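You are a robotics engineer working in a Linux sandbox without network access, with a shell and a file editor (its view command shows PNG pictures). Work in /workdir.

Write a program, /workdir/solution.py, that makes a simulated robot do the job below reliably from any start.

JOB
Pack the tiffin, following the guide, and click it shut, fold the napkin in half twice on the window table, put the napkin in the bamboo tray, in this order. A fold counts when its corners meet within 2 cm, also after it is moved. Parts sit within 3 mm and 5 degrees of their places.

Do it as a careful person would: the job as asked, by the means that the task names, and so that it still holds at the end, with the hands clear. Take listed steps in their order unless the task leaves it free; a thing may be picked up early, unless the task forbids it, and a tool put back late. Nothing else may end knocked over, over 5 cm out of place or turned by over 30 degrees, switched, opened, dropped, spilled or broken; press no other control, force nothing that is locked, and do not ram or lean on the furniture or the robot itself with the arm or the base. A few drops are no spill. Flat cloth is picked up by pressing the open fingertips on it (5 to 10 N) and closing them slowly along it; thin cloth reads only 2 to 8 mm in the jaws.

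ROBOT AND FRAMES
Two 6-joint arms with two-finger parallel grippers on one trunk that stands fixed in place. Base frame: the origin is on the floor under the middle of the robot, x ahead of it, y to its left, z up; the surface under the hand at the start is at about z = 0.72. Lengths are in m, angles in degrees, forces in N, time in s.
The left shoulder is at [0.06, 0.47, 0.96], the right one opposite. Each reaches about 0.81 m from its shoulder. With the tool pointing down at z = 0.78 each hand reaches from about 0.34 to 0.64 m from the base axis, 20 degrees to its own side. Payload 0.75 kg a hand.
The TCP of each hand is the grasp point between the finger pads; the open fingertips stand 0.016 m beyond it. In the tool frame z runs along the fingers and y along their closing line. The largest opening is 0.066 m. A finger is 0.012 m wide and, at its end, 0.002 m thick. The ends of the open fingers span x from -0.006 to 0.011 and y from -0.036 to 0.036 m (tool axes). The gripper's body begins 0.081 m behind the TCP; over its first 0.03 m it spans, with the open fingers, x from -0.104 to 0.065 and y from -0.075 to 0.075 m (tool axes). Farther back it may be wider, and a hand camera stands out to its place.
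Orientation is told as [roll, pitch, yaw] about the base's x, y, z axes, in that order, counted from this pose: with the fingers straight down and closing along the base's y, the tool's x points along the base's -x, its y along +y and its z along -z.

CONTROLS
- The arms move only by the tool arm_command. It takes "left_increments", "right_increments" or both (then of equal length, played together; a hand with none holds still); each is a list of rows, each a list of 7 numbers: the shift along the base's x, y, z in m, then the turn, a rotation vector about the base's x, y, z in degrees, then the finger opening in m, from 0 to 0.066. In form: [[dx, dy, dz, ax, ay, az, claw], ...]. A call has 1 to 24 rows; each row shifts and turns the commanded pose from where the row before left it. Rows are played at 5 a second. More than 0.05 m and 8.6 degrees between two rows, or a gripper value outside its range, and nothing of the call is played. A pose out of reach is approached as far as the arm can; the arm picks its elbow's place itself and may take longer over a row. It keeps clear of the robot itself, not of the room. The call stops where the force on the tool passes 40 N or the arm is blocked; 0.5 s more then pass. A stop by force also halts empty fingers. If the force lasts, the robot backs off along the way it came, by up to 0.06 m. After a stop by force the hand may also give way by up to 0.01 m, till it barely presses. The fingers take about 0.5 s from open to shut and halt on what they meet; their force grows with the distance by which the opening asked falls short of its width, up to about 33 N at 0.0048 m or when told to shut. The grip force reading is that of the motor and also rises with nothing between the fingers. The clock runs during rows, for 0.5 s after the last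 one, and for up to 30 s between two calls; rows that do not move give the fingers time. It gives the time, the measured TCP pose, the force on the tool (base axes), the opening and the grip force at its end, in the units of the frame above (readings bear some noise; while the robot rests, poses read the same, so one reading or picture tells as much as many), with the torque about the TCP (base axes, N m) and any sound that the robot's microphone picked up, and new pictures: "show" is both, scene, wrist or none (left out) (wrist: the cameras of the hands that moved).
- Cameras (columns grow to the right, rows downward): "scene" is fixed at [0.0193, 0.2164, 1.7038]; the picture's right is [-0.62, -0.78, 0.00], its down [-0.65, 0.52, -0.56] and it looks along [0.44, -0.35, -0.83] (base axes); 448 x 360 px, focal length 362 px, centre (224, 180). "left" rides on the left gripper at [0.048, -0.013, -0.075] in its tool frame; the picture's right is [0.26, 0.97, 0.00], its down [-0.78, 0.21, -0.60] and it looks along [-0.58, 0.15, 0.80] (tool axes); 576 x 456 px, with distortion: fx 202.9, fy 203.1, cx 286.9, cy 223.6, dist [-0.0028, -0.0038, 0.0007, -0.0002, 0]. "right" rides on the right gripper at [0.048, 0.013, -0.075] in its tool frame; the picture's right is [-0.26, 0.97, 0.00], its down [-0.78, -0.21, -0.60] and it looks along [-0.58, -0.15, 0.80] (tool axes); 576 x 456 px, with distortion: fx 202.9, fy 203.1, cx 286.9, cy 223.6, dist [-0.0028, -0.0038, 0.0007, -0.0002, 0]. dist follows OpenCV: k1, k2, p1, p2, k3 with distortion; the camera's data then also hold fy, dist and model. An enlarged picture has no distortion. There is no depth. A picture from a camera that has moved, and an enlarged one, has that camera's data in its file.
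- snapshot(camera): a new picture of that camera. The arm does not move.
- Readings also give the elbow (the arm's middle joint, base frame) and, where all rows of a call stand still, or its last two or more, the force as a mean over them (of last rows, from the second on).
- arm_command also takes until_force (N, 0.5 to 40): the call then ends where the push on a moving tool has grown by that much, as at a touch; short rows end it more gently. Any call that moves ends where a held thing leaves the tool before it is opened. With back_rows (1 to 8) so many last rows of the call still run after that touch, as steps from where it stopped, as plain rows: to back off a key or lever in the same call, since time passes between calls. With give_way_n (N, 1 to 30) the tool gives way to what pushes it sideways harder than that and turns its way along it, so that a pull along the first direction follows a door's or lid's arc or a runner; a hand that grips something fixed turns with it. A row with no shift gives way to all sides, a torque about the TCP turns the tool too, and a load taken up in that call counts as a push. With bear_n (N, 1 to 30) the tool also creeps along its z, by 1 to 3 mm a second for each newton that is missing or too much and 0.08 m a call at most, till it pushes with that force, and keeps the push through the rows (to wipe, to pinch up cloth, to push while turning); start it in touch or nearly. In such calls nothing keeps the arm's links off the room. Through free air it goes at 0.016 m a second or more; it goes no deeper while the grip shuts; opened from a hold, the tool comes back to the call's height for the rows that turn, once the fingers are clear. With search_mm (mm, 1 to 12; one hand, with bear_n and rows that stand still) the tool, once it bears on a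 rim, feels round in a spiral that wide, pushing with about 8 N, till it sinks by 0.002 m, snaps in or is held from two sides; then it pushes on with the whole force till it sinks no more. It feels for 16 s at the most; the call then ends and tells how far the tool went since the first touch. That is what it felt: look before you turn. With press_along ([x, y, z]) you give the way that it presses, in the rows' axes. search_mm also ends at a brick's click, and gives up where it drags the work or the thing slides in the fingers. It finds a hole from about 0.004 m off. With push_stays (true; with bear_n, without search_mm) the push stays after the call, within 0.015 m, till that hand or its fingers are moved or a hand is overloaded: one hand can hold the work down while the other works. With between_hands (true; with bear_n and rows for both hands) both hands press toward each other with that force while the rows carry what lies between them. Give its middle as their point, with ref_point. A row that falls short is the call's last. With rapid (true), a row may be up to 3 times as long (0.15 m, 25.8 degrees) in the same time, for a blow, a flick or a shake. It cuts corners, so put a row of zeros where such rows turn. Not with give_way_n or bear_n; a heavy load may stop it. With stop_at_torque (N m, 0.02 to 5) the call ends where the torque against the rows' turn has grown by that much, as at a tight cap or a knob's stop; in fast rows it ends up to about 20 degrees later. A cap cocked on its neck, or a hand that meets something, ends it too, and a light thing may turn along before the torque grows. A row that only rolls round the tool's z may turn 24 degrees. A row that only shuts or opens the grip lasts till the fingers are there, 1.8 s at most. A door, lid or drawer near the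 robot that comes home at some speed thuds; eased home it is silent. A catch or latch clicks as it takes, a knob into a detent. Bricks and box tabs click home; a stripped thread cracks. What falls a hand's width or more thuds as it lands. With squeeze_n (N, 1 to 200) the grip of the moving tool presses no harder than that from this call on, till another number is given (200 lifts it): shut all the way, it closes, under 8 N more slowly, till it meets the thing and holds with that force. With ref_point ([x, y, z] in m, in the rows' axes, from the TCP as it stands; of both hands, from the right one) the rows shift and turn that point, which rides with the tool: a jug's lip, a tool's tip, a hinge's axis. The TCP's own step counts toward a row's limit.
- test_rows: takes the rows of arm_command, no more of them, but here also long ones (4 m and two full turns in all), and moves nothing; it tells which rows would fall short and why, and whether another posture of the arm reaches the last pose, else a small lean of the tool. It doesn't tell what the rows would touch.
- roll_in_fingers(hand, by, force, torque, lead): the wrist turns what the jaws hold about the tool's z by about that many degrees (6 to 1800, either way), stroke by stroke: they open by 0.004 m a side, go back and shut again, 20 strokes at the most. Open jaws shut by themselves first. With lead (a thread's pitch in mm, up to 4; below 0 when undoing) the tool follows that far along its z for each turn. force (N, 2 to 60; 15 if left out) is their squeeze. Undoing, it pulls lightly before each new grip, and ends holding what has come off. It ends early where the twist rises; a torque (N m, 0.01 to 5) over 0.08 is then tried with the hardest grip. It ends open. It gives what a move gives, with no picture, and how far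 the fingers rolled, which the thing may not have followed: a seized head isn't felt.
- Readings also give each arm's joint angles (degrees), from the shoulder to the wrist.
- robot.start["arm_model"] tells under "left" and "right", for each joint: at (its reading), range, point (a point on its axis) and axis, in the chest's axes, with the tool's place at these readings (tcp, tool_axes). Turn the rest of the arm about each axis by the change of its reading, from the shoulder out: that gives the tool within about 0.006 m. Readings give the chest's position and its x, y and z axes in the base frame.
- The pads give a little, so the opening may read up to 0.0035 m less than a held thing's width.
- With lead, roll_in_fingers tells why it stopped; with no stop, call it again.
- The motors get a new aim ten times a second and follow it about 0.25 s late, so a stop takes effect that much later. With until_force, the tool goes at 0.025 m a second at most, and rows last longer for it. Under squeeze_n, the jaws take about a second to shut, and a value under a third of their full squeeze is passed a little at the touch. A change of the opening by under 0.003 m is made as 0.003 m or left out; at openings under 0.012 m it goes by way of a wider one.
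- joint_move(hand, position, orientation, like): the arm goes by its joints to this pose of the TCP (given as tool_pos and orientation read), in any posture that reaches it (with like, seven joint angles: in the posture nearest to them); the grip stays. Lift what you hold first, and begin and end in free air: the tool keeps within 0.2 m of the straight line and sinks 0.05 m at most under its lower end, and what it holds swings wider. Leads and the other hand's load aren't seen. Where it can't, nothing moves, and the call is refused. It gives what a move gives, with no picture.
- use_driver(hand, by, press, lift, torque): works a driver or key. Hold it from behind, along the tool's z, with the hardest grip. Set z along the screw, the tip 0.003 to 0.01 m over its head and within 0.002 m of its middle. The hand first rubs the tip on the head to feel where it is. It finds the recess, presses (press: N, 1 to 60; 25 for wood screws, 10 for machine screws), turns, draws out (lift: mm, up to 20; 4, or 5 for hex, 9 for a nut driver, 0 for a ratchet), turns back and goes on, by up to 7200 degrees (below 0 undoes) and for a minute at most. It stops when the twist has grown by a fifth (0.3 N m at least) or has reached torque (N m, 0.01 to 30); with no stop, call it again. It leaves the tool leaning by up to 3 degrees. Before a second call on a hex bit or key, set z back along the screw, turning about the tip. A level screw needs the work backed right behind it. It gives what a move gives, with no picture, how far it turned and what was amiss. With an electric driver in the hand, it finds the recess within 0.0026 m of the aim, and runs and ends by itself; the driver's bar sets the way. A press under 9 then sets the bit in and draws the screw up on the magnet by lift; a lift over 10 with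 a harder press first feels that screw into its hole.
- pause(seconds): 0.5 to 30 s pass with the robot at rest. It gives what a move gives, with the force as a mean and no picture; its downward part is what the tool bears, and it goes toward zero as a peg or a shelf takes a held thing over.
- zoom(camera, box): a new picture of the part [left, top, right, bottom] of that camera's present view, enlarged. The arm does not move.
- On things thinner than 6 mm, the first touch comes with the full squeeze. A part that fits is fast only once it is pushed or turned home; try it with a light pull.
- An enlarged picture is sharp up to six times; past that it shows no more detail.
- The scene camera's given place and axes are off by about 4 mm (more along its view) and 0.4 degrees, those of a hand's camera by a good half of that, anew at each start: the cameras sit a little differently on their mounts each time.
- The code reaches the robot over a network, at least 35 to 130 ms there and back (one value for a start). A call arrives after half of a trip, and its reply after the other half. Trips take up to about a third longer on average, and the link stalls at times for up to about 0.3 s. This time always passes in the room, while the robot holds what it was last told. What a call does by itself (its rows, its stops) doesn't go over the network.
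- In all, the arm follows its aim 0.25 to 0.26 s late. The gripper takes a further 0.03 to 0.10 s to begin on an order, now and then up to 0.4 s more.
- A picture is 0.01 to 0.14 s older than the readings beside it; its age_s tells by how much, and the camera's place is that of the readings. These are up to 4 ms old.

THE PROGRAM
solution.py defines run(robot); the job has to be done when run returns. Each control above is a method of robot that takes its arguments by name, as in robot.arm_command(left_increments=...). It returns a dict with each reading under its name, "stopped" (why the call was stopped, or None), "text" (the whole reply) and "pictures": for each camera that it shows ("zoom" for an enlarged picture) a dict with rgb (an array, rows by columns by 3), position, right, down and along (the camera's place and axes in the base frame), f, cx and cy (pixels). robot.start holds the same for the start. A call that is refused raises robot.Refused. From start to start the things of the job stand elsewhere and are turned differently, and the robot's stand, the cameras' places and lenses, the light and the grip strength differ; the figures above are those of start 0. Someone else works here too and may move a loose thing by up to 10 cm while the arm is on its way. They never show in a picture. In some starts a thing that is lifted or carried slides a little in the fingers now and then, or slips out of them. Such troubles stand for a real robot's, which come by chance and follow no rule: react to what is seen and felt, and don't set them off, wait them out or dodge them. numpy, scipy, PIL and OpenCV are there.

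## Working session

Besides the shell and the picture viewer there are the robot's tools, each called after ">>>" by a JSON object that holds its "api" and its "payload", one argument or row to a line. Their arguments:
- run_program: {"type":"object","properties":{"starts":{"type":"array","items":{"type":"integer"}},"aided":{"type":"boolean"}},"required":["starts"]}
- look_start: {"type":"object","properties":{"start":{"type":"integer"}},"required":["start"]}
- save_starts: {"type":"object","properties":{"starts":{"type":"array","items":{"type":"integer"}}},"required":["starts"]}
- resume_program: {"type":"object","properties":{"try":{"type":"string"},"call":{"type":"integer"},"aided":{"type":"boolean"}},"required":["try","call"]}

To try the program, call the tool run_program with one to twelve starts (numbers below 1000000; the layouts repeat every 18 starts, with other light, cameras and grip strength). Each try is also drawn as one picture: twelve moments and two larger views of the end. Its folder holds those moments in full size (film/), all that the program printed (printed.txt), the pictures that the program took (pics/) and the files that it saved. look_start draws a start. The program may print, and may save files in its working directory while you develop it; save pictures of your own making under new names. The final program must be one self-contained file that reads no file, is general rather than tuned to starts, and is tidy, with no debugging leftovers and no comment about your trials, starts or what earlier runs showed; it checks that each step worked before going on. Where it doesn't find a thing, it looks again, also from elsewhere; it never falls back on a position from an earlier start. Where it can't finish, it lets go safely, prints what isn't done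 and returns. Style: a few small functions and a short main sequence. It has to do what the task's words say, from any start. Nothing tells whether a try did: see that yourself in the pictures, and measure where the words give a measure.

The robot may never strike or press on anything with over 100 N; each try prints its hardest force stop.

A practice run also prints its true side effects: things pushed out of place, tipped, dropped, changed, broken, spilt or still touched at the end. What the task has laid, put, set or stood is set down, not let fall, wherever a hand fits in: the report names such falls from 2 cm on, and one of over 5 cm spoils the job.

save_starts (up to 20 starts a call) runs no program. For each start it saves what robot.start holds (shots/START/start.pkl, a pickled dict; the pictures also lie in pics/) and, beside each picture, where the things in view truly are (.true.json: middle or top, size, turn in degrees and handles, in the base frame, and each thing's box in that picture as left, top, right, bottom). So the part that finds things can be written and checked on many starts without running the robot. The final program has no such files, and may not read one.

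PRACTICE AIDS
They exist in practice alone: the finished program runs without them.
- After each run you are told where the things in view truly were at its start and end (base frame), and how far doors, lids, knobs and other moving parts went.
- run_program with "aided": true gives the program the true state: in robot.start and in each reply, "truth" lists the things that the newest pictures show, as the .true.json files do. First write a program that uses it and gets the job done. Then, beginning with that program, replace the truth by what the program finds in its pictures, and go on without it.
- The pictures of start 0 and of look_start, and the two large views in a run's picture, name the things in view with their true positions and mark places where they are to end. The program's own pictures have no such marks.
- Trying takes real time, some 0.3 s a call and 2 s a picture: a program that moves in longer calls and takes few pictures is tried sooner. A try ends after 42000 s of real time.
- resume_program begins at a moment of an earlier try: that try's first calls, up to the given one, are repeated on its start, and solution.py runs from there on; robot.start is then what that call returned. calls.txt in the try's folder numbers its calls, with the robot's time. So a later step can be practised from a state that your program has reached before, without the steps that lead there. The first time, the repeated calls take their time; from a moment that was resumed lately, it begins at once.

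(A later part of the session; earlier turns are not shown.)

```bash
cd /workdir; cat > src/30_view.py <<'EOF'

# ---------------------------------------------------------------- pictures

# One finger in tool axes, y counted outward from the jaw's face: its outline, and the
# three straight edges that the hand camera sees against the room.
FINGER_PARTS = ([(0.009, 0, 0.016), (-0.001, 0, 0.016), (0.009, 0.002, 0.016),
                 (-0.023, 0.004, -0.055), (0.019, 0.003, -0.036), (0.019, 0.021, -0.036)],
                [(0.026, 0.003, -0.041), (0.026, 0.028, -0.041), (-0.021, 0.004, -0.05), (0.026, 0.006, -0.06),
                 (0.026, 0.028, -0.06), (-0.018, 0.005, -0.078), (0.018, 0.028, -0.074)])
FINGER_EDGES = np.array([[(-0.0005, -0.0008, 0.0142), (-0.0200, 0.0040, -0.0450)],
                         [(0.0087, -0.0005, 0.0153), (-0.0005, -0.0008, 0.0142)],
                         [(0.0087, 0.0012, 0.0153), (0.0170, 0.0160, -0.0250)]])


def finger_points(points, side, width):
    return (np.asarray(points) + [0, width / 2, 0]) * [1, side, 1]


class View:
    """A picture without distortion, and the true place of its camera."""

    def __init__(self, picture, arm=None):
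        self.f, self.middle = picture["f"], np.array([picture["cx"], picture["cy"]]) - 0.5
        rgb = np.asarray(picture["rgb"], np.float32)
        if picture.get("dist") is not None:
            lens = [np.array([[self.f, 0, self.middle[0]], [0, fy, self.middle[1]], [0, 0, 1]])
                    for fy in (picture.get("fy", self.f), self.f)]
            rgb = cv2.undistort(rgb, lens[0], np.array(picture["dist"], float), None, lens[1])
        self.rgb = cv2.GaussianBlur(rgb, (0, 0), 0.7)
        self.pos = np.array(picture["position"], float)
        self.rot = Rotation.from_matrix(np.transpose([picture[k] for k in ("right", "down", "along")])).as_matrix()
        self.free = np.zeros(rgb.shape[:2], np.float32)
        self.free[3:-3, 3:-3] = 1
        self.arm = arm
        if arm:
            self.q, self.width = arm.q, arm.width
            pos, rot, _ = arm.forward(self.q)
            self.seat = (self.pos - pos) @ rot, rot.T @ self.rot
            self.place(arm.offsets, arm.mount)
            for side in (-1, 1):
                for part in FINGER_PARTS:
                    self.hide(self.from_tool(finger_points(part, side, self.width)), self.f / 50)

    def place(self, offsets, mount):
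        self.tcp, self.tool, _ = self.arm.forward(self.q + offsets)
        self.pos = self.tcp + self.tool @ (self.seat[0] + mount[:3])
        self.rot = self.tool @ turn(mount[3:]) @ self.seat[1]

    def from_tool(self, points):
        return self.tcp + points @ self.tool.T

    def project(self, points):
        local = (points - self.pos) @ self.rot
        return self.f * local[..., :2] / np.maximum(local[..., 2:], 1e-3) + self.middle

    def ground(self, pixels, z):
        """Where the rays of these pixels meet the level z."""
        flat = (np.asarray(pixels) - self.middle) / self.f
        rays = np.concatenate([flat, np.ones_like(flat[..., :1])], -1) @ self.rot.T
        return self.pos + rays * (z - self.pos[2]) / np.minimum(rays[..., 2:], -1e-3)

    def hide(self, points, margin=0):
        """Mark what lies behind the hull of these points as not seen."""
        hull = cv2.convexHull(np.int32(np.clip(self.project(points), -3000, 3000)))
        cv2.fillConvexPoly(self.free, hull, 0)
        cv2.polylines(self.free, [hull], True, 0, 1 + int(2 * margin))

    def light(self):
        return self.rgb.mean(2)

    def warmth(self):
        """From about -0.3 (the board) over 0 (steel) and 0.4 (wood) to 0.7 (a laddoo)."""
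        return (self.rgb[..., 0] - self.rgb[..., 2]) / (self.rgb[..., 0] + self.rgb[..., 2] + 10)

    def tints(self):
        """Red against blue and green against both, in units of the light around."""
        red, green, blue = np.moveaxis(self.rgb, 2, 0)
        around = cv2.blur(self.light(), (31, 31)) + 30
        return np.dstack([(red - blue) / around, (2 * green - red - blue) / around])


def sample(image, pixels):
    """An image's values at pixels of any shape; zero outside it."""
    if image.ndim == 3:
        return np.stack([sample(image[..., k], pixels) for k in range(image.shape[2])], -1)
    return map_coordinates(image, [pixels[..., 1], pixels[..., 0]], order=1)


def normals(pixels, inside):
    """Unit normals of a convex outline in a picture, pointing away from a pixel inside."""
    along = np.gradient(pixels, axis=0)
    across = unit(along[:, ::-1] * [1, -1] + 1e-9)
    return across * np.sign(((pixels - inside) * across).sum(1, keepdims=True))


def find_edges(image, pixels, outward, reach, least):
    """The steepest step within reach of each pixel along its normal, and whether it is clear.

    A grey image has to rise outward; in an image of several layers any change counts.
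    """
    steps = np.arange(-reach - 1.5, reach + 1.6, 0.5)
    profile = sample(image, pixels[:, None] + outward[:, None] * steps[:, None])
    rise = profile[:, 4:] - profile[:, :-4]
    if rise.ndim == 3:
        rise = np.linalg.norm(rise, axis=2)
    best, rows = rise[:, 1:-1].argmax(1) + 1, np.arange(len(pixels))
    before, peak, after = rise[rows, best - 1], rise[rows, best], rise[rows, best + 1]
    shift = steps[best + 2] + 0.25 * (after - before) / np.maximum(2 * peak - before - after, 1e-6)
    clear = (peak > least) & (peak >= np.maximum(before, after))
    return pixels + outward * np.where(clear, shift, 0)[:, None], clear


def finger_marks(view, reach):
    """Points on the fingers' edges in tool axes, the pixels that show them, and their normals."""
    points, found, across, light = [], [], [], view.light()
    for side in (-1, 1):
        inside = view.project(view.from_tool(finger_points((0.002, 0.003, -0.005), side, view.width)))
        for (a, b), count in zip(FINGER_EDGES, (10, 4, 10)):
            edge = finger_points(a + (b - a) * np.linspace(0.2, 0.8, count)[:, None], side, view.width)
            pixels = view.project(view.from_tool(edge))
            outward = normals(pixels, inside)
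            pixels, clear = find_edges(np.sqrt(light), pixels, outward, reach, 1.0)
            points.append(edge[clear]), found.append(pixels[clear]), across.append(outward[clear])
    return np.vstack(points), np.vstack(found), np.vstack(across)

EOF
./build.sh t_collect.py; cat > an6.py <<'EOF'
import lib; from lib import *; import dev, pickle, glob
from scipy.sparse import lil_matrix
np.set_printoptions(suppress=True,precision=2,linewidth=200)
G=[]
class Rb:
    def __init__(s,st): s.start=st
for i in range(18):
    st=pickle.load(open(f'shots/{i}/start.pkl','rb'))
    for h in ('left','right'): A=Arm(Rb(st),h); G.append([View(st['pictures'][h],A)])
for f in glob.glob('data/c*.pkl'):
    st,log,T=pickle.load(open(f,'rb')); A=Arm(Rb(st),'right'); g=[]
    for l in log:
        if l['side']=='right' and l['tag'] in('survey','tips','narrow'): A.q,A.width=l['q'],l['width']; g.append(View(l['pic'],A))
    G.append(g)
def marks(view,reach):
    out=[]; light=view.light()
    for side in (-1,1):
        inside=view.project(view.from_tool(finger_points((0.002,0.003,-0.005),side,view.width)))
        for k,((a,b),count) in enumerate(zip(lib.FINGER_EDGES,(10,4,10))):
            s=np.linspace(.2,.8,count); px=view.project(view.from_tool(finger_points(a+(b-a)*s[:,None],side,view.width))); n=normals(px,inside)
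            px,c=find_edges(np.sqrt(light),px,n,reach*view.f/203,1.0)
            out.append(np.c_[np.full(count,side),np.full(count,k),s,px,n][c])
    return np.vstack(out)
def res(g,M,E,m,bias):
    o=[]
    for v,d in zip(g,M):
        k=d[:,1].astype(int); P=E[k,0]+(E[k,1]-E[k,0])*d[:,2:3]; P=(P+[0,v.width/2,0]); P[:,1]*=d[:,0]
        loc=(P-v.seat[0]-m[:3])@(turn(m[3:])@v.seat[1]); o.append(((v.f*loc[:,:2]/loc[:,2:]+v.middle-d[:,3:5])*d[:,5:]).sum(1)+bias)
    return np.concatenate(o+[m[:3]/.0025*.5,m[3:]/.004*.5])
MM=np.zeros((len(G),6)); E0=lib.FINGER_EDGES.copy(); bias=0
for it,reach in enumerate([12,8,4,3,3]):
    Ms=[]
    for g,m in zip(G,MM):
        for v in g: v.place(np.zeros(6),m)
        Ms.append([marks(v,reach) for v in g])
    if it<2:
        MM=np.array([least_squares(lambda m:res(g,M,E0,m,0),m,loss='cauchy',f_scale=1,x_scale=.002).x for g,M,m in zip(G,Ms,MM)]); continue
    def f(x):
        E=E0+x[:18].reshape(3,2,3)
        return np.concatenate([res(g,M,E,m,x[18]) for g,M,m in zip(G,Ms,x[19:].reshape(-1,6))]+[x[:18]/.004])
    x=np.r_[(lib.FINGER_EDGES-E0).ravel(),bias,MM.ravel()]; S=lil_matrix((len(f(x)),len(x)),dtype=int); S[:,:19]=1; r=0
    for i,M in enumerate(Ms): n=sum(map(len,M))+6; S[r:r+n,19+6*i:25+6*i]=1; r+=n
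    s=least_squares(f,x,jac_sparsity=S,loss='cauchy',f_scale=.6,x_scale=np.r_[[.002]*18,1,[.002]*MM.size],max_nfev=40); x=s.x
    lib.FINGER_EDGES=E0+x[:18].reshape(3,2,3); bias=x[18]; MM=x[19:].reshape(-1,6); print(np.median(abs(s.fun)),bias)
print(lib.FINGER_EDGES*1e3); print('mean',MM.mean(0)*1e3,'std',MM.std(0)*1e3); print(MM[-4:]*1e3)
ims=[]
for g,m in list(zip(G,MM))[-2:]:
  for v in (g[1],g[-2],g[-1]):
    v.place(np.zeros(6),m); im=np.uint8(255*(v.rgb/255)**.6); im[v.free==0,0]//=2
    for side in (-1,1):
        for e in lib.FINGER_EDGES: p=np.int32(v.project(v.from_tool(finger_points(e,side,v.width)))*16); cv2.line(im,tuple(p[0]),tuple(p[1]),(255,0,0),1,cv2.LINE_AA,4)
    ims.append(im)
dev.mont(ims,w=480)
EOF
time python3 an6.py
```

```text
0.2255090523215425 -0.11724690294031993
0.22097440433337906 -0.15811975962581395
0.21696233807046825 -0.16800963554203505
[[[ -1.5   -0.3   14.53]
  [-20.99   4.45 -44.65]]

 [[  8.65  -0.22  15.68]
  [ -0.57  -0.54  14.87]]

 [[  8.31   2.03  15.52]
  [ 16.98  16.82 -24.72]]]
mean [-0.43  0.48 -0.03 -0.38  4.73 -0.96] std [2.07 1.75 2.05 5.   3.11 2.63]
[[ -1.78   1.59   0.77  -7.59  13.5   -1.92]
 [  0.31  -1.    -1.85 -11.29   4.49  -6.36]
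 [ -0.12   0.16   0.04  -1.05  12.96  -3.91]
 [ -1.83  -2.01  -0.59  -7.99  10.64  -1.25]]
real	0m13.638s
user	0m13.239s
sys	0m0.673s
```

View /workdir/v/a.png

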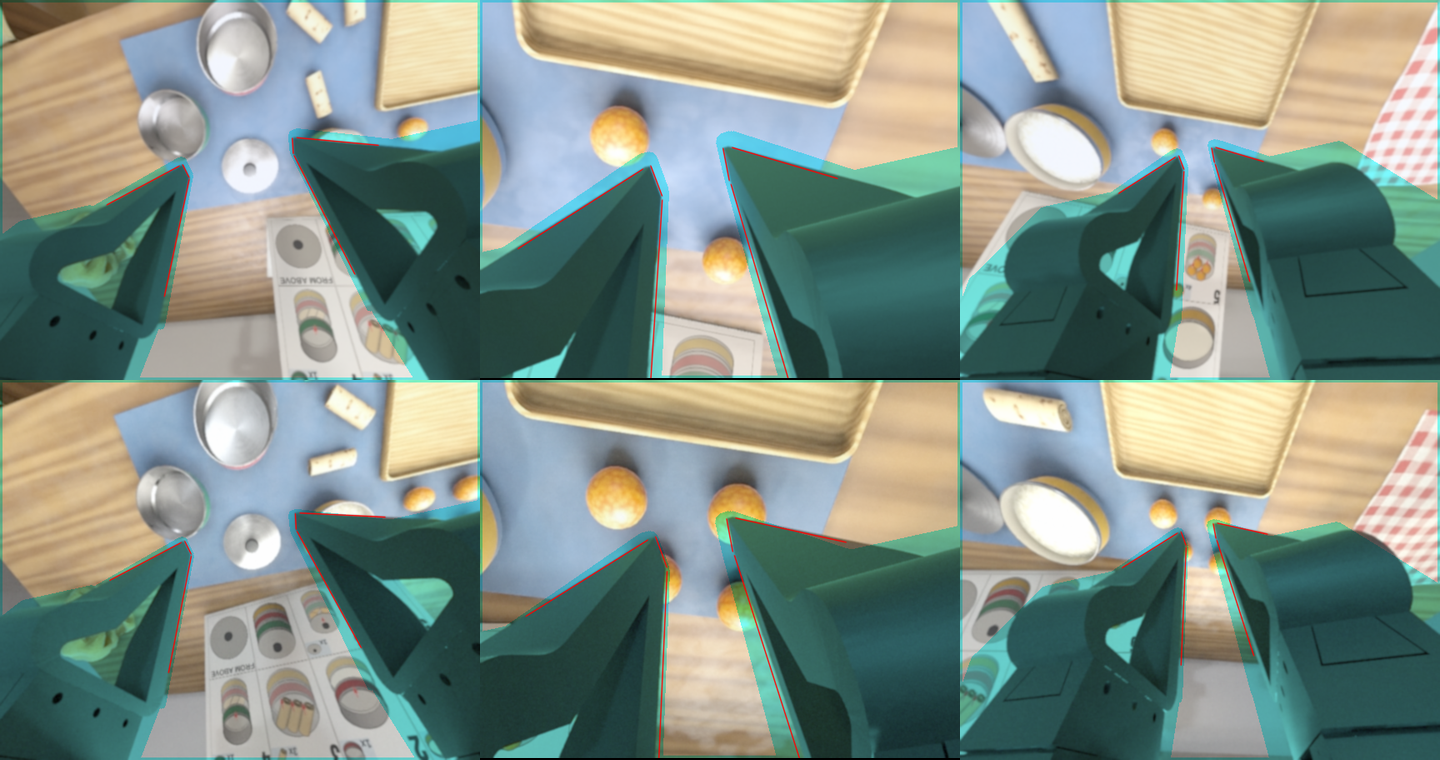

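```bash
cd /workdir; sed -i 's|m\[3:\]/.004\*.5\]|m[3:]/.001*.5]|; s|px,c=find_edges(np.sqrt(light),px,n,reach\*view.f/203,1.0)|px,c=find_edges(np.sqrt(light),px,n,reach*view.f/203,1.0); c\&=not(k==0 and side==1 and view.width<.03)|' an6.py; python3 an6.py
cat > src/40_calib.py <<'EOF'

# ---------------------------------------------------------------- calibration

class Plan:
    """A grid on the table; pictures are laid on it as seen from above."""

    def __init__(self, centre, half, cell):
        half = np.broadcast_to(half, 2)
        self.cell = cell
        self.xy = np.stack(np.meshgrid(*[c + np.arange(-h, h, cell) for c, h in zip(centre, half)], indexing="ij"), -1)

    def lay(self, view, image, z):
        """An image on this grid at level z, and where the view really sees it."""
        pixels = np.float32(view.project(np.dstack([self.xy, np.full(self.xy.shape[:2], z)])))
        return [cv2.remap(np.float32(layer), pixels, None, cv2.INTER_LINEAR) for layer in (image, view.free)]

    def stencil(self, half, yaw=0.0):
        """Coordinates along and across a heading, on a patch of this grid."""
        steps = np.arange(-int(half / self.cell), int(half / self.cell) + 1) * self.cell
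        x, y = np.meshgrid(steps, steps, indexing="ij")
        return x * np.cos(yaw) + y * np.sin(yaw), y * np.cos(yaw) - x * np.sin(yaw)

    def best(self, score):
        index = np.unravel_index(score.argmax(), score.shape)
        return self.xy[index], float(score[index])


def mean_under(image, shape):
    return cv2.filter2D(np.float32(image), -1, np.float32(shape / np.abs(shape).sum()), borderType=cv2.BORDER_CONSTANT)


def find_board(view):
    """The board's x, y and turn, to a centimetre or so, or None."""
    plan, found = Plan((0.5, -0.3), (0.45, 0.8), 0.005), []
    warmth, seen = plan.lay(view, view.warmth(), BOARD_Z)
    blue = seen * (warmth < -0.12)
    for yaw in np.radians(np.arange(-30, 31, 2)):
        along, across = plan.stencil(0.4, yaw)
        beyond = np.maximum(np.abs(along) - BOARD_HALF[0], np.abs(across) - BOARD_HALF[1])
        score = mean_under(blue - 0.2 * seen * (warmth > 0.1), beyond < 0) - mean_under(blue, (beyond > 0) & (beyond < 0.04))
        xy, value = plan.best(score)
        found.append((value, *xy, yaw))
    return np.array(max(found)[1:]) if max(found)[0] > 0.1 else None


def on_board(board, points):
    return points @ turn(board[2] * UP).T + at(board, 0)


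def board_marks(view, board, reach):
    """Points on the board's outline in its own axes, the pixels that show them, and their normals."""
    points, found, across = [], [], []
    warmth, tint, inside = view.warmth(), view.tints()[..., 0], view.project(at(board, BOARD_Z))
    camera = (view.pos - at(board, 0)) @ turn(board[2] * UP)
    for axis, side in ((0, -1), (0, 1), (1, -1), (1, 1)):
        along = np.arange(0.01 - BOARD_HALF[1 - axis], BOARD_HALF[1 - axis], 0.008)
        edge = np.full((len(along), 3), TABLE_Z if side * camera[axis] > BOARD_HALF[axis] else BOARD_Z)
        edge[:, axis], edge[:, 1 - axis] = side * BOARD_HALF[axis], along
        pixels = view.project(on_board(board, edge))
        outward = normals(pixels, inside)
        pixels, clear = find_edges(np.clip(warmth, -0.15, 0.15) if reach > 8 else tint, pixels, outward, reach, 0.1)
        for step in (-5, -3, 3, 5):
            beside = pixels + step * outward
            clear &= (np.sign(step) * sample(warmth, beside) > 0.04) & (sample(view.free, beside) > 0.5)
        points.append(edge[clear]), found.append(pixels[clear]), across.append(outward[clear])
    return np.vstack(points), np.vstack(found), np.vstack(across)


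def calibrate(arm, views, board, board_spread):
    """Fit the arm's joint offsets, its camera's mount and the board's place to the edges in these views."""
    spread = np.r_[np.radians([1.5, 1.5, 1.5, 3, 3, 3]), [0.002] * 3, [0.002] * 3, board_spread]
    first = np.r_[np.zeros(12), board]
    readings = [arm.forward(view.q)[0] for view in views]

    def misfit(x, marks):
        errors = [(x - first) / spread]
        for view, reading, (rim, fingers) in zip(views, readings, marks):
            view.place(x[:6], x[6:12])
            errors.append((view.tcp - reading) / 0.006)
            for points, (_, pixels, outward) in ((on_board(x[12:], rim[0]), rim), (view.from_tool(fingers[0]), fingers)):
                miss = ((view.project(points) - pixels) * outward).sum(1)
                errors.append(miss / (1 + (miss / softness) ** 2) ** 0.25)
        return np.concatenate(errors)

    x = np.r_[arm.offsets, arm.mount, board]
    for reach in (30, 20, 12, 6, 3, 3):
        softness = reach / 8
        marks = [(board_marks(view, x[12:], reach), finger_marks(view, min(reach, 12))) for view in views]
        x = least_squares(misfit, x, x_scale=spread, args=(marks,), max_nfev=12).x
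    errors = misfit(x, marks)
    arm.offsets, arm.mount = x[:6], x[6:12]
    return x[12:], sum(len(rim[0]) for rim, _ in marks), float(np.median(np.abs(errors)))

EOF
cat > an7.py <<'EOF'
import lib; from lib import *; import dev, pickle, glob, time
np.set_printoptions(suppress=True,precision=2,linewidth=200)
class Rb:
    def __init__(s,st): s.start=st
def load(f):
    st,log,T=pickle.load(open(f,'rb')); A=Arm(Rb(st),'right')
    def view(l,A=A): A.q,A.width=l['q'],l['width']; return View(l['pic'],A)
    b=find_board(View(st['pictures']['scene'])); V=[view(l) for l in log if l['tag'] in('survey','narrow')]
    t=time.time(); b2,n,e=calibrate(A,V,b,[.02,.02,.05]); tb=[o for o in T if o['name']=='blue board'][0]
    print(f,'off',np.degrees(A.offsets),'mount',A.mount*1e3,'board',(b2[:2]-tb['centre'][:2])*1e3,round(np.degrees(b2[2])-tb['yaw']-90,1),n,round(e,2),round(time.time()-t,1))
    return st,log,T,A,view,V,b2
if __name__=='__main__':
  err=[]
  for i in range(18):
    st=pickle.load(open(f'shots/{i}/start.pkl','rb')); b=find_board(View(st['pictures']['scene']))
    tb=[o for o in dev.json.load(open(f'shots/{i}/pics/000_scene.true.json'))['things'] if o['name']=='blue board'][0]
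    err.append(np.r_[(b[:2]-tb['centre'][:2])*1e3,np.degrees(b[2])-tb['yaw']-90])
  print(np.array(err).T.round()); ims=[]
  for f in sorted(glob.glob('data/c*.pkl')):
    st,log,T,A,view,V,b=load(f)
    for v in V:
        im=np.uint8(v.rgb); P,U,N=board_marks(v,b,3); m=((v.project(on_board(b,P))-U)*N).sum(1); print('   ',len(m),np.percentile(m,[10,50,90]),end='')
        for u,k in zip(U,m): cv2.circle(im,tuple(np.int32(u)),2,(0,255,0) if abs(k)<.7 else (255,0,0),-1)
        ims.append(im)
    print()
  dev.mont(ims[:6],w=480)
EOF
```

```text
0.24769295832310984 -0.08599263856738437
0.2296413930551955 -0.13600008828330465
0.22839401685270713 -0.13928803982656257
[[[ -1.1   -0.56  14.4 ]
  [-20.92   4.48 -44.68]]

 [[  8.69  -0.34  15.34]
  [ -0.53  -0.71  14.44]]

 [[  8.31   1.81  15.47]
  [ 17.02  16.79 -24.74]]]
mean [-0.26  0.58  0.23  0.43  1.29 -0.42] std [2.15 1.7  2.01 3.43 3.43 2.18]
[[-2.08  2.12  1.01 -2.98 15.11  1.08]
 [ 0.49  0.26 -1.43 -1.44  0.29  0.84]
 [-0.18  0.34  0.16  0.54 12.66 -2.44]
 [-1.98 -1.73 -0.53 -5.52 11.96  0.3 ]]
```

```bash
cd /workdir; python3 - <<'EOF'
s=open('src/30_view.py').read()
a=s.index('FINGER_EDGES = '); b=s.index('\n\n\ndef finger_points')
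s=s[:a]+'''FINGER_EDGES = np.array([[(-0.0011, -0.0006, 0.0144), (-0.0209, 0.0045, -0.0447)],
                         [(0.0087, -0.0003, 0.0153), (-0.0005, -0.0007, 0.0144)],
                         [(0.0083, 0.0018, 0.0155), (0.0170, 0.0168, -0.0247)]])'''+s[b:]
open('src/30_view.py','w').write(s)
EOF
./build.sh t_collect.py; echo "print(glob.glob('data/c*.pkl'),MM[[5,29]]*1e3)" >> an6.py; python3 an6.py | tail -6; python3 an7.py
```

```text
[[-1.8   2.27  1.3  -1.02 11.07  0.2 ]
 [ 0.52  0.36 -1.31 -0.71  0.1   0.1 ]
 [ 0.21  0.4   0.55  1.    7.2  -3.34]
 [-1.25 -1.81  0.09 -6.3   1.38 -0.78]]
['data/c27.pkl', 'data/c22.pkl', 'data/c2.pkl', 'data/c14.pkl'] [[ 0.48  0.77  1.3   0.2   0.31 -5.35]
 [-1.17 -1.01  0.27 -0.93 -0.17  2.38]]
[[ -5.   2.  11.   0.  17.   5.  -5.  -5.   0. -11.   0.   6.   5.  10.   0.   5.   3.   0.]
 [  0.   7.  -4. -15. -10. -10.  -5. -12.  -5.  -2. -15.   1.   0.  -5. -10.   5.   0.   0.]
 [  0.   0.   1.   0.   0.   0.   0.   0.   0.   0.  -2.  -1.   0.   0.   0.   0.   0.   0.]]
data/c14.pkl off [ 0.19 -0.22  0.1  -0.52 -1.88 -1.76] mount [-1.2  -1.6   0.34 -4.5  -0.26  0.41] board [ 4.44 -0.16] -0.1 308 0.28 1.3
    58 [-0.56 -0.18  0.3 ]    62 [-0.68 -0.26 -0.06]    45 [-0.2   0.24  0.5 ]    50 [-0.05  0.31  0.49]    39 [0.   0.21 0.51]    28 [-0.38 -0.15  0.05]    26 [-0.53 -0.23  0.06]
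data/c2.pkl off [ 0.06 -0.18 -0.04 -0.14 -0.65 -1.74] mount [ 0.34  0.62  1.08  3.78  4.31 -1.51] board [ 3.65 -0.03] -0.4 317 0.24 1.4
    56 [-0.17  0.04  0.36]    63 [-0.07  0.04  0.25]    45 [-0.45 -0.28  0.22]    53 [-0.19  0.06  0.27]    42 [-0.15  0.05  0.29]    34 [-0.4  -0.13  0.13]    24 [-0.3  -0.14  0.09]
data/c22.pkl off [-0.72 -0.33  0.24  1.63 -0.98  1.7 ] mount [ 0.25  0.19 -0.74  1.53 -0.56  0.92] board [ 3.01 -0.59] 0.1 313 0.26 1.2
    50 [-0.22  0.01  0.34]    61 [-0.39 -0.23  0.01]    45 [-0.36 -0.07  0.1 ]    53 [-0.09  0.03  0.28]    41 [0.21 0.31 0.52]    38 [-0.31 -0.13 -0.02]    25 [-0.03  0.09  0.23]
data/c27.pkl off [-1.81 -0.07 -0.24  4.32 -0.95 -0.34] mount [-1.45  2.07  1.84 -2.12  0.24  0.28] board [ 5.63 -1.56] -1.0 242 0.31 1.4
    37 [-0.09  0.24  0.54]    72 [-0.48 -0.15  0.04]    41 [-0.26 -0.07  0.34]    42 [-0.24 -0.03  0.32]    18 [-0.05  0.05  0.16]    18 [-0.08  0.08  0.3 ]    14 [-0.11  0.07  0.44]
```

View /workdir/v/a.png

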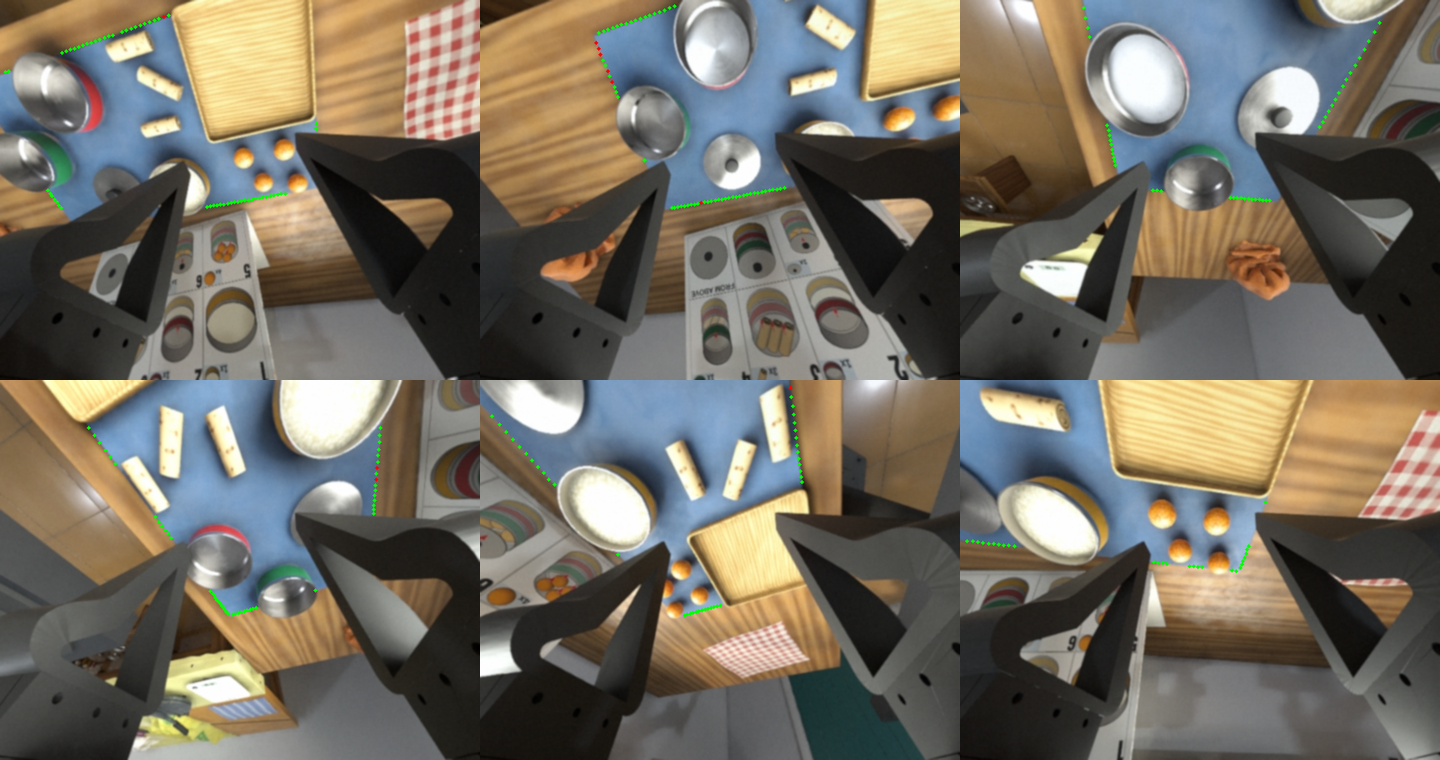

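```bash
cd /workdir
cat > src/50_things.py <<'EOF'

# ---------------------------------------------------------------- things

def ring(radius, z=0.0, count=72):
    angles = np.linspace(0, 2 * np.pi, count, endpoint=False)
    return np.c_[radius * np.cos(angles), radius * np.sin(angles), np.full(count, z)]


TIN_RADIUS, LADDOO_RADIUS = 0.056, 0.0185
# Per kind: the points whose hull is its outline, and how high their origin lies over its foot.
SHAPES = {
    "yellow tin": (ring(TIN_RADIUS), 0.046),
    "red tin": (ring(TIN_RADIUS), 0.046),
    "green tin": (ring(TIN_RADIUS), 0.052),
    "lid": (ring(TIN_RADIUS), 0.006),
    "roti": (np.vstack([ring(0.011, end, 36)[:, [2, 0, 1]] * [1, 1, 0.91] for end in (-0.033, 0.033)]), 0.010),
    "laddoo": (np.vstack([ring(LADDOO_RADIUS * np.cos(a), LADDOO_RADIUS * np.sin(a), 40)
                          for a in np.linspace(-1.1, 1.5, 20)]), 0.0168),
}
RESTING = np.array([0.02, 0.02, 0.0007, 0.002, 0.002, 0.5])      # how far a first guess may be off
IN_HAND = np.array([0.01, 0.01, 0.01, 0.2, 0.2, 0.2])


class Thing:
    def __init__(self, kind, pos, rot=np.eye(3)):
        self.kind, self.pos, self.rot = kind, np.array(pos, float), rot
        self.body, self.height = SHAPES[kind]
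        self.support = 0.0

    def points(self):
        return self.pos + self.body @ self.rot.T

    def outline(self, view, count=60):
        """Points spread evenly along its outline in a view: in its own axes, as pixels, their normals."""
        pixels = view.project(self.points())
        hull = cv2.convexHull(np.float32(pixels), returnPoints=False)[:, 0]
        hull = np.r_[hull, hull[0]]
        length = np.r_[0, np.cumsum(np.linalg.norm(np.diff(pixels[hull], axis=0), axis=1))]
        marks = (np.arange(count) + 0.5) / count * length[-1]
        own = np.transpose([np.interp(marks, length, axis) for axis in self.body[hull].T])
        pixels = view.project(self.pos + own @ self.rot.T)
        return own, pixels, normals(pixels, view.project(self.pos))

    def marks(self, view, reach):
        """Its outline's points with a clear edge in reach; and how many are in sight at all."""
        own, pixels, outward = self.outline(view)
        seen = sample(view.free, pixels) > 0.5
        found, clear = find_edges(view.layers, pixels, outward, reach, 0.12)
        clear &= seen & (sample(view.free, found) > 0.5)
        return own[clear], found[clear], outward[clear], seen.sum()

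    def fit(self, views, spread=RESTING, reach=0.006):
        """Move it onto the edges in these views; support tells what share of its outline they bear out."""
        pos, rot, x = self.pos, self.rot, np.zeros(6)

        def misses(x):
            self.pos, self.rot = pos + x[:3], turn(x[3:]) @ rot
            return np.concatenate([((view.project(self.pos + own @ self.rot.T) - found) * outward).sum(1)
                                   for view, (own, found, outward, _) in zip(views, marks)])

        def misfit(x):
            miss = misses(x)
            return np.r_[miss / np.sqrt(1 + (miss / softness) ** 2), 0.7 * x / spread]

        scales = [view.f / np.linalg.norm(view.pos - pos) for view in views]
        for share in (1, 0.6, 0.3, 0.15, 0.15):
            marks = [self.marks(view, max(2.5, share * reach * scale)) for view, scale in zip(views, scales)]
            softness = max(0.8, share * reach * np.mean(scales) / 2)
            x = least_squares(misfit, x, x_scale=spread, max_nfev=8).x
        self.miss = misses(x)
        self.support = (np.abs(self.miss) < 1.0).sum() / max(25, sum(mark[3] for mark in marks))
        return self

EOF
python3 - <<'EOF'
s=open('src/30_view.py').read()
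s=s.replace("        self.arm = arm\n","        self.layers = np.dstack([self.tints(), 0.5 * self.warmth(), 0.25 * np.log(self.light() + 20)])\n        self.arm = arm\n")
open('src/30_view.py','w').write(s)
EOF
./build.sh t_collect.py; cat > an8.py <<'EOF'
from an7 import *
NAME={'laddoo sweet':'laddoo','roti roll':'roti','red tiffin tin':'red tin','green tiffin tin':'green tin','yellow rice tin':'yellow tin','tiffin lid':'lid'}
def mine(o,T,b):
    tb=[t for t in T if t['name']=='blue board'][0]; k=NAME[o['name']]
    p=on_board(b,(at(o['centre'],0)-at(tb['centre'],0))@turn(np.radians(tb['yaw']+90)*UP)); p[2]=(BOARD_Z if o['foot_top_z'][0]>.725 else TABLE_Z)+SHAPES[k][1]
    return Thing(k,p,turn(np.radians(o['yaw']+90)*UP))
def draw(v,t,im=None,crop=True):
    im=np.uint8(v.rgb) if im is None else im; own,px,n=t.outline(v); o2,f,n2,_=t.marks(v,2.5); S=1
    if crop:
        c=px.mean(0); h=np.ptp(px,axis=0).max()*.6; S=150/h; im=cv2.warpAffine(im,np.array([[S,0,150-S*c[0]],[0,S,150-S*c[1]]]),(300,300),flags=cv2.INTER_CUBIC); px=(px-c)*S+150; f=(f-c)*S+150
    for p in px: cv2.circle(im,tuple(np.int32(p*16)),12,(0,255,0),-1,cv2.LINE_AA,4)
    for p in f: cv2.circle(im,tuple(np.int32(p*16)),14,(255,0,255),-1,cv2.LINE_AA,4)
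    return im
if __name__=='__main__':
  ims=[]
  for f in sorted(glob.glob('data/c*.pkl')):
    st,log,T,A,view,V,b=load(f)
    for l in log:
        if l['tag'][:5] not in('hover','close'): continue
        v=view(l); c=[o for o in l['truth'] if o['name']==l['tag'][6:]]; o=min(c,key=lambda o:gap(o['centre'],v.tcp+v.tool[:,2]*.08))
        g=mine(o,T,b); t=Thing(g.kind,g.pos,g.rot).fit([v],reach=.008); u=Thing(t.kind,t.pos,t.rot).fit([v],IN_HAND*[1,1,1,.01,.01,1],.002)
        if l['tag'][0]=='h': print('  ',g.kind.ljust(10),end='')
        print(((t.pos-g.pos)[:2]*1e3).round(1),round(t.support,2),'free z',((u.pos-g.pos)*1e3).round(1),round(u.support,2),np.degrees(turn_between(g.rot,t.rot)[2]).round(1) if g.kind=='roti' else '',end=' | ' if l['tag'][0]=='h' else '\n')
        if l['tag'][0]=='h': ims.append(draw(v,u))
  dev.mont(ims,cols=6,w=260)
EOF
python3 an8.py
```

```text
data/c14.pkl off [ 0.19 -0.22  0.1  -0.52 -1.88 -1.76] mount [-1.2  -1.6   0.34 -4.5  -0.26  0.41] board [ 4.44 -0.16] -0.1 308 0.28 1.3
   laddoo    [ 1.4 -0.2] 1.0 free z [-0.9 -0.1  5.5] 1.0  | [ 2.1 -0.1] 0.93 free z [0.2 0.  3.9] 1.0 
   roti      [ 1.2 -0.9] 0.45 free z [ 1.4 -0.3  3.7] 0.48 3.8 | [ 0.8 -1. ] 0.45 free z [ 0.7 -0.8  1.6] 0.45 3.8
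   red tin   [ 1.  -0.8] 0.91 free z [ 0.9 -0.8  0.3] 0.88  | [ 1.5 -1.3] 0.9 free z [ 1.5 -1.3 -0.2] 0.9 
   green tin [ 1.5 -1.3] 0.89 free z [ 1.2 -1.2  1.8] 0.95  | [ 2.  -0.9] 0.8 free z [ 0.2 -1.5  2.1] 0.3 
   lid       [ 1.1 -1.1] 0.68 free z [ 1.4 -0.8  4.3] 1.0  | [ 2.  -0.9] 0.96 free z [ 2.  -0.9  3.4] 0.96 
   yellow tin[ 0.8 -0.4] 0.8 free z [ 0.6 -0.3  1.2] 0.8  | [ 1.7 -0.1] 0.76 free z [ 1.6 -0.1  1.2] 0.76 
data/c2.pkl off [ 0.06 -0.18 -0.04 -0.14 -0.65 -1.74] mount [ 0.34  0.62  1.08  3.78  4.31 -1.51] board [ 3.65 -0.03] -0.4 317 0.24 1.3
   laddoo    [-0.7  1.6] 0.88 free z [-4.7  0.7  4.1] 0.92  | [-1.3  1.8] 0.93 free z [-4.4  1.3  3.5] 0.93 
   roti      [-0.7 -0.5] 0.62 free z [-0.7 -0.5 -0.1] 0.62 -0.5 | [ 1.2 -0.7] 0.53 free z [ 2.1 -0.7 -2.6] 0.55 -0.7
   red tin   [-0.7 -1.5] 0.84 free z [-0.7 -1.5 -0.1] 0.82  | [-0.8 -1.8] 0.84 free z [-0.4 -1.8 -0.4] 0.84 
   green tin [ 1.2 -0.9] 0.84 free z [ 1.2 -0.9 -0.4] 0.86  | [ 1.2 -0.9] 0.84 free z [ 1.3 -0.9 -0.8] 0.9 
   lid       [ 0.5 -0. ] 0.6 free z [0.7 0.2 3.9] 0.75  | [0.7 0.2] 0.66 free z [0.8 0.2 3.1] 0.75 
   yellow tin[-1.1  0.3] 0.82 free z [-1.2  0.4  0.2] 0.82  | [-0.7  0.6] 0.78 free z [-0.7  0.6  1.4] 0.71 
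data/c22.pkl off [-0.72 -0.33  0.24  1.63 -0.98  1.7 ] mount [ 0.25  0.19 -0.74  1.53 -0.56  0.92] board [ 3.01 -0.59] 0.1 313 0.26 1.1
   laddoo    [ 0.9 -0.8] 1.0 free z [ 0.8 -0.8  0.6] 1.0  | [ 0.7 -0.9] 1.0 free z [ 0.6 -0.9  0.2] 1.0 
   roti      [-0.5  1.1] 0.62 free z [-0.7  1.1  1.3] 0.62 0.2 | [-0.1  1.2] 0.57 free z [-0.3  1.1  1.4] 0.58 0.1
   red tin   [-0.5  0.1] 1.0 free z [-0.5  0.1  1.4] 1.0  | [-0.4 -0.1] 0.92 free z [-0.4 -0.1  1. ] 0.88 
   green tin [-1.3 -0.1] 0.97 free z [-1.3 -0.1  2.3] 0.98  | [-1.2 -0.1] 0.9 free z [-1.2 -0.1  1.6] 0.92 
   lid       [-0.2 -1.2] 0.58 free z [ 0.2 -1.   5.3] 0.98  | [-0.  -1.4] 0.94 free z [ 0.  -1.3  4.3] 1.0 
   yellow tin[-0.4 -0.5] 0.98 free z [-0.4 -0.5  1.4] 0.98  | [-0.1 -0.9] 0.9 free z [-0.2 -0.8  1.3] 0.88 
data/c27.pkl off [-1.81 -0.07 -0.24  4.32 -0.95 -0.34] mount [-1.45  2.07  1.84 -2.12  0.24  0.28] board [ 5.63 -1.56] -1.0 242 0.31 1.3
   laddoo    [-0.2  5.5] 0.97 free z [ 0.1  5.6 -0.2] 0.97  | [-1.8  3.4] 0.98 free z [-2.2  3.2  0.7] 0.98 
   roti      [-0.9 -1.3] 0.62 free z [-0.9 -1.   2. ] 0.63 -0.8 | [-1.2 -2. ] 0.58 free z [-1.1 -1.9  1.5] 0.6 -0.8
   red tin   [-0.4  1. ] 0.98 free z [-0.4  1.   1.7] 0.98  | [-0.2  0.9] 0.94 free z [-0.2  0.9  1.3] 0.92 
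   green tin [1.6 1.1] 0.98 free z [1.6 1.  2.4] 0.98  | [1.6 1.1] 0.9 free z [1.6 1.2 2.1] 0.9 
   lid       [0.3 1.7] 0.5 free z [0.7 2.  5.4] 0.97  | [0.6 2. ] 0.67 free z [0.8 2.  4.8] 0.94 
   yellow tin[-0.4  2.1] 0.97 free z [-0.4  2.3  1.9] 1.0  | [-0.4  2.3] 0.8 free z [-0.4  2.4  1.6] 0.8 
```

View /workdir/v/a.png

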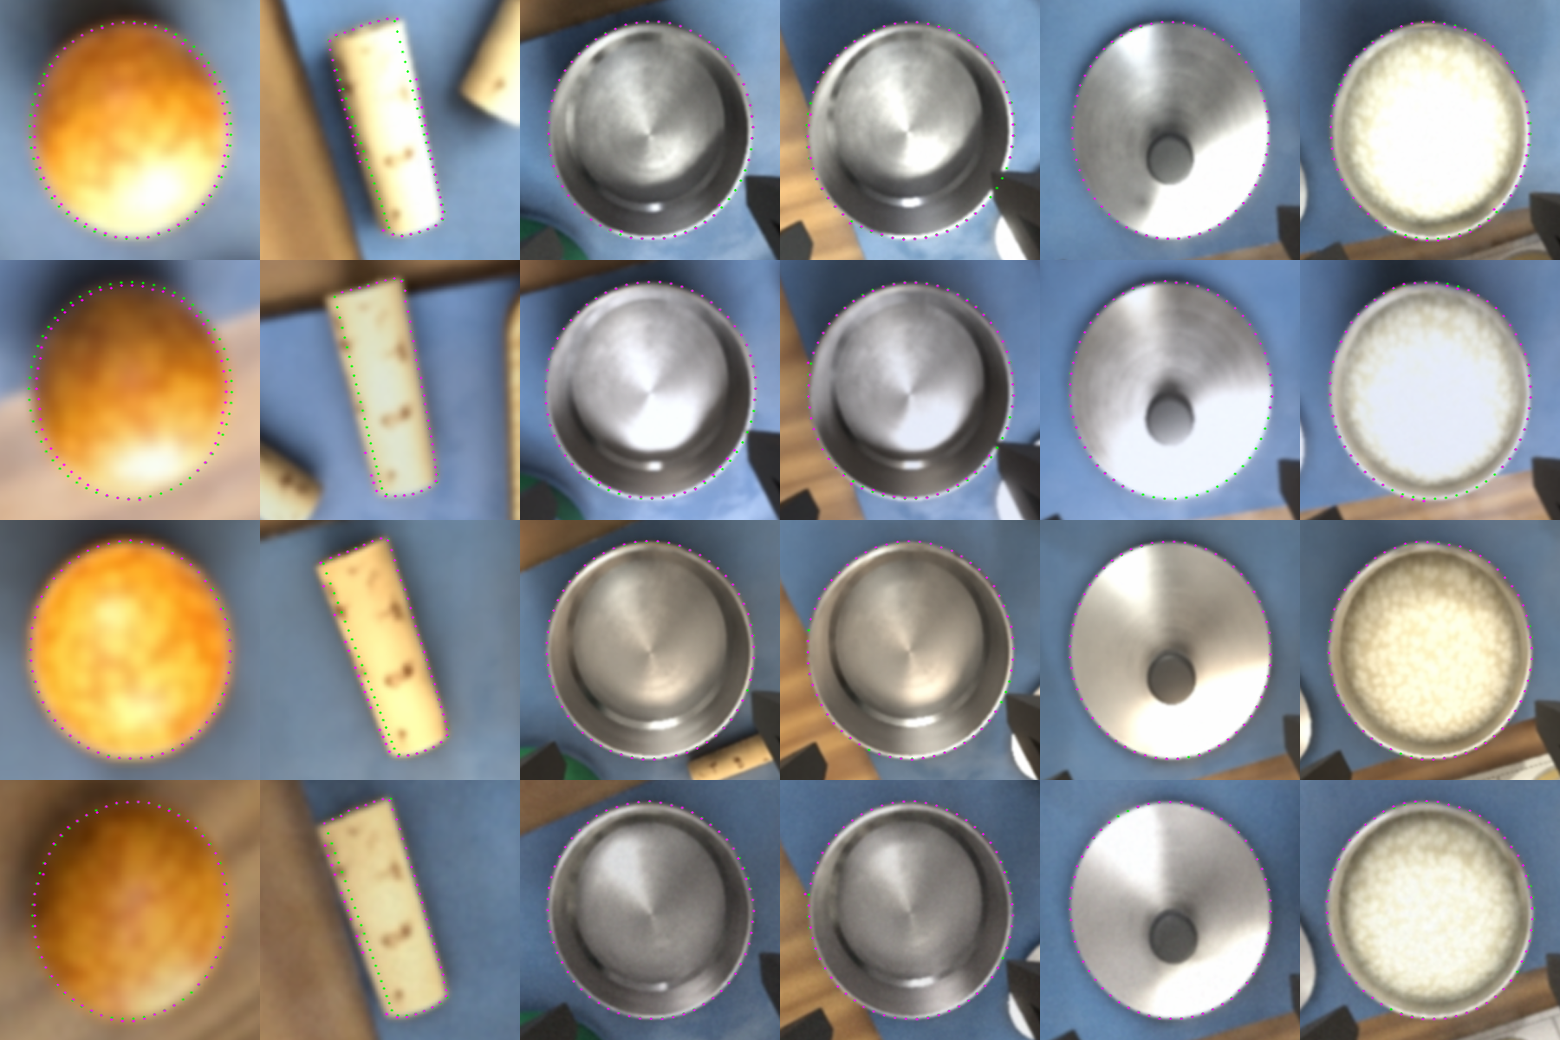

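```bash
cd /workdir; python3 - <<'EOF'
s=open('src/20_arm.py').read()
a=s.index('    def line(self'); b=s.index('    def rows(self')
s=s[:a]+'''    def line(self, pos, rot, step=0.03):
        """Poses on the straight way from here to a pose; the wrist rolls the way that its range allows."""
        p, r = self.pos, self.rot
        goal = self.posture(pos, rot)
        roll = 0.0 if goal is None else goal[5] - self.q[5] - self.offsets[5]
        spin = turn_between(r @ turn(roll * UP), rot)
        angle = np.linalg.norm(spin + roll * r[:, 2]) if abs(roll) < 0.3 else np.linalg.norm(spin) + abs(roll)
        count = int(max(np.linalg.norm(pos - p) / step, angle / np.radians(7))) + 1
        return [(p + (pos - p) * k, turn(spin * k) @ r @ turn(roll * k * UP)) for k in np.arange(1, count + 1) / count]

    def posture(self, pos, rot, margin=0.03):
        """The joint angles, elbow up, that reach a pose with this much to spare; or None."""
        q = np.array([0.0, 0.3, 1.5, 0.0, 1.2, 0.0])
        q[0] = self.axes[0, 2] * bearing(pos - 0.2 * rot[:, 2] - self.shoulder)
        _, near, jac = self.forward(q)
        q[5] = turn_between(near, rot) @ jac[3:, 5]
        q = self.inverse(pos, rot, q)
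        if q is None:
            return None
        q[5] = wrap(q[5])
        inside = (q > self.limits[:, 0] + margin).all() and (q < self.limits[:, 1] - margin).all()
        return q if inside else None

'''+s[b:]
open('src/20_arm.py','w').write(s)
s=open('src/50_things.py').read()
s=s.replace('"lid": (ring(TIN_RADIUS), 0.006)','"lid": (ring(TIN_RADIUS), 0.009)').replace("ring(0.011, end, 36)[:, [2, 0, 1]] * [1, 1, 0.91]","ring(0.012, end, 36)[:, [2, 0, 1]] * [1, 1, 0.85]")
open('src/50_things.py','w').write(s)
s=open('src/30_view.py').read()
s=s.replace('''def sample(image''','''def look(arm, at_points=None):
    """A new view from a hand's camera; enlarged round these points, if any are given."""
    if at_points is None:
        return View(arm.robot.snapshot(camera=arm.side)["pictures"][arm.side], arm)


def sample(image''')
open('src/30_view.py','w').write(s)
EOF
cat > t_common.py <<'EOF'

import pickle, os
np.set_printoptions(suppress=True,precision=2,linewidth=200)
NAME={'laddoo sweet':'laddoo','roti roll':'roti','red tiffin tin':'red tin','green tiffin tin':'green tin','yellow rice tin':'yellow tin','tiffin lid':'lid'}
D=np.radians
class Dev:
    def __init__(s,robot,state=None):
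        s.robot=robot; s.T=[]; s.log=[]
        if state:
            st=pickle.load(open(state,'rb')); now=robot.start; robot.start=dict(now,arm_model=st['model']); s.T=st['T']; s.board=st['board']
        s.R,s.L=Arm(robot,'right'),Arm(robot,'left'); s.note(robot.start)
        if state: s.R.offsets,s.R.mount=st['R']; s.L.offsets,s.L.mount=st['L']; s.R.opening=st.get('opening',OPEN)
    def note(s,r):
        new=r.get('truth',[]); s.T=[o for o in s.T if o['name'] not in [n['name'] for n in new]]+new
    def look(s,arm=None,tag=''):
        arm=arm or s.R; r=s.robot.snapshot(camera=arm.side); s.note(r); s.log.append(dict(tag=tag,side=arm.side,q=arm.q.copy(),width=arm.width,pic=r['pictures'][arm.side],truth=r.get('truth'))); return View(r['pictures'][arm.side],arm)
    def scene(s,P=None,half=0.1):
        if P is None: r=s.robot.snapshot(camera='scene')
        else:
            v=View(s.robot.start['pictures']['scene']) if not hasattr(s,'sv') else s.sv; u=v.project(np.array(P)); h=half*v.f/np.linalg.norm(v.pos-P)
            r=s.robot.zoom(camera='scene',box=[max(0,u[0]-h*1.25),max(0,u[1]-h),min(448,u[0]+h*1.25),min(360,u[1]+h)])
        s.note(r); return r
    def true(s,name): return [o for o in s.T if NAME.get(o['name'],o['name'])==name]
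    def show(s,name): print('   truth',name,[(o['centre'],o.get('yaw'),o.get('tilt')) for o in s.true(name)])
    def thing(s,o):
        tb=s.true('blue board')[0]; k=NAME[o['name']]
        p=on_board(s.board,(at(o['centre'],0)-at(tb['centre'],0))@turn(D(tb['yaw']+90)*UP)); p[2]=o['foot_top_z'][0]+SHAPES[k][1]
        return Thing(k,p,turn(D(o['yaw']+90)*UP))
    def calib(s):
        R=s.R; b=find_board(View(s.robot.start['pictures']['scene'])); V=[]
        for dx,dy,z,yaw,lean,w in [(0.02,0.17,0.98,0,-15,.066),(0.02,-0.12,0.98,0,-15,.04),(-0.03,-0.12,0.92,-70,0,.066),(-0.03,-0.02,0.92,-100,0,.04),(-0.05,0.05,0.92,80,0,.066),(0.02,0.2,0.9,20,0,.04)]:
            R.opening=w; R.move(at(b[:2]+[dx,dy],z),hand_pose(D(yaw),D(lean),D(yaw))); V.append(s.look(tag='survey'))
        s.board,n,e=calibrate(R,V,b,[.02,.02,.05]); print('calib',np.degrees(R.offsets),R.mount*1e3,n,e)
    def st(s,tag='',arm=None):
        A=arm or s.R; r=A.reply; print(tag,'pos',(A.pos*1e3).round(1),'tilt',np.degrees(A.rot[:2,2]).round(1),'F',A.force,'w',A.width,'gf',r[A.side+'_grip_force'],r['stopped'],[l for l in r['text'].split('\n') if not l.startswith(('left','right','chest','t:'))])
    def save(s):
        pickle.dump(dict(model=s.robot.start['arm_model'],T=s.T,board=s.board if hasattr(s,'board') else None,R=(s.R.offsets,s.R.mount),L=(s.L.offsets,s.L.mount),log=s.log,opening=s.R.opening),open('state.pkl','wb'))
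EOF
cat > t1.py <<'EOF'
def run(robot):
    d=Dev(robot); R=d.R
    try:
        d.calib(); rot=hand_pose(0)
        def see(kind):
            t=d.thing(d.true(kind)[0]); R.move(at(t.pos,0.87),rot); t.fit([d.look(tag=kind)],reach=.008); print(kind,t.pos*1e3,t.support); return t
        R.opening=OPEN; y=see('yellow tin'); t=see('red tin')
        g=t.pos+[0.0,-0.055,-0.008]; R.opening=0.024
        R.move(g+[0,0,0.04],rot,within=.002); R.move(g,rot,step=.015,within=.001); d.st('at rim'); d.look()
        R.grip(0.0); d.st('shut'); v=d.look(); d.show('red tin')
        h=Thing('red tin',t.pos).fit([v],IN_HAND); print(h.pos*1e3,np.degrees(h.rot[:2,2]),h.support)
        loc=(h.pos-R.pos)@R.rot, R.rot.T@h.rot
        R.move(g+[0,0,0.07],rot,step=.015); d.st('lifted'); v=d.look(tag='held'); d.show('red tin')
        h=Thing('red tin',R.pos+R.rot@loc[0],R.rot@loc[1]).fit([v],IN_HAND,.012); print(h.pos*1e3,np.degrees(h.rot[:2,2]),h.support,(h.pos-R.pos)@R.rot*1e3)
        loc=(h.pos-R.pos)@R.rot, R.rot.T@h.rot
        d.scene(h.pos)
        rot2=turn(np.cross(h.rot[:,2],UP))@R.rot
        goal=y.pos+[0,0,0.046]-rot2@loc[0]
        R.move(goal+[0,0,0.015],rot2,within=.001); d.st('over'); v=d.look(tag='held'); d.show('red tin')
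        h=Thing('red tin',R.pos+R.rot@loc[0],R.rot@loc[1]).fit([v],IN_HAND); print(h.pos*1e3,np.degrees(h.rot[:2,2]),h.support,(h.pos-R.pos)@R.rot*1e3)
        d.scene(y.pos+[0,0,.02])
        for dz in (0.005,0,-0.003,-0.006,-0.009,-0.012):
            R.move(goal+[0,0,dz],rot2,step=.005); d.st(f'dz {dz}'); d.look(); d.show('red tin')
        R.grip(0.02,rows=4); d.st('open'); d.look(); d.show('red tin')
        R.move(goal+[0,0,0.06],rot2,step=.015); d.st('up')
        R.move(at(y.pos,0.92),rot); v=d.look(); d.show('red tin'); d.show('yellow tin')
        h=Thing('red tin',y.pos+[0,0,0.043]).fit([v],IN_HAND); print(h.pos*1e3,np.degrees(h.rot[:2,2]),h.support)
        d.scene(y.pos+[0,0,.02])
    finally: d.save()
EOF
cat t_common.py t1.py > t.py; ./build.sh t.py
```

```text
(no output)
```

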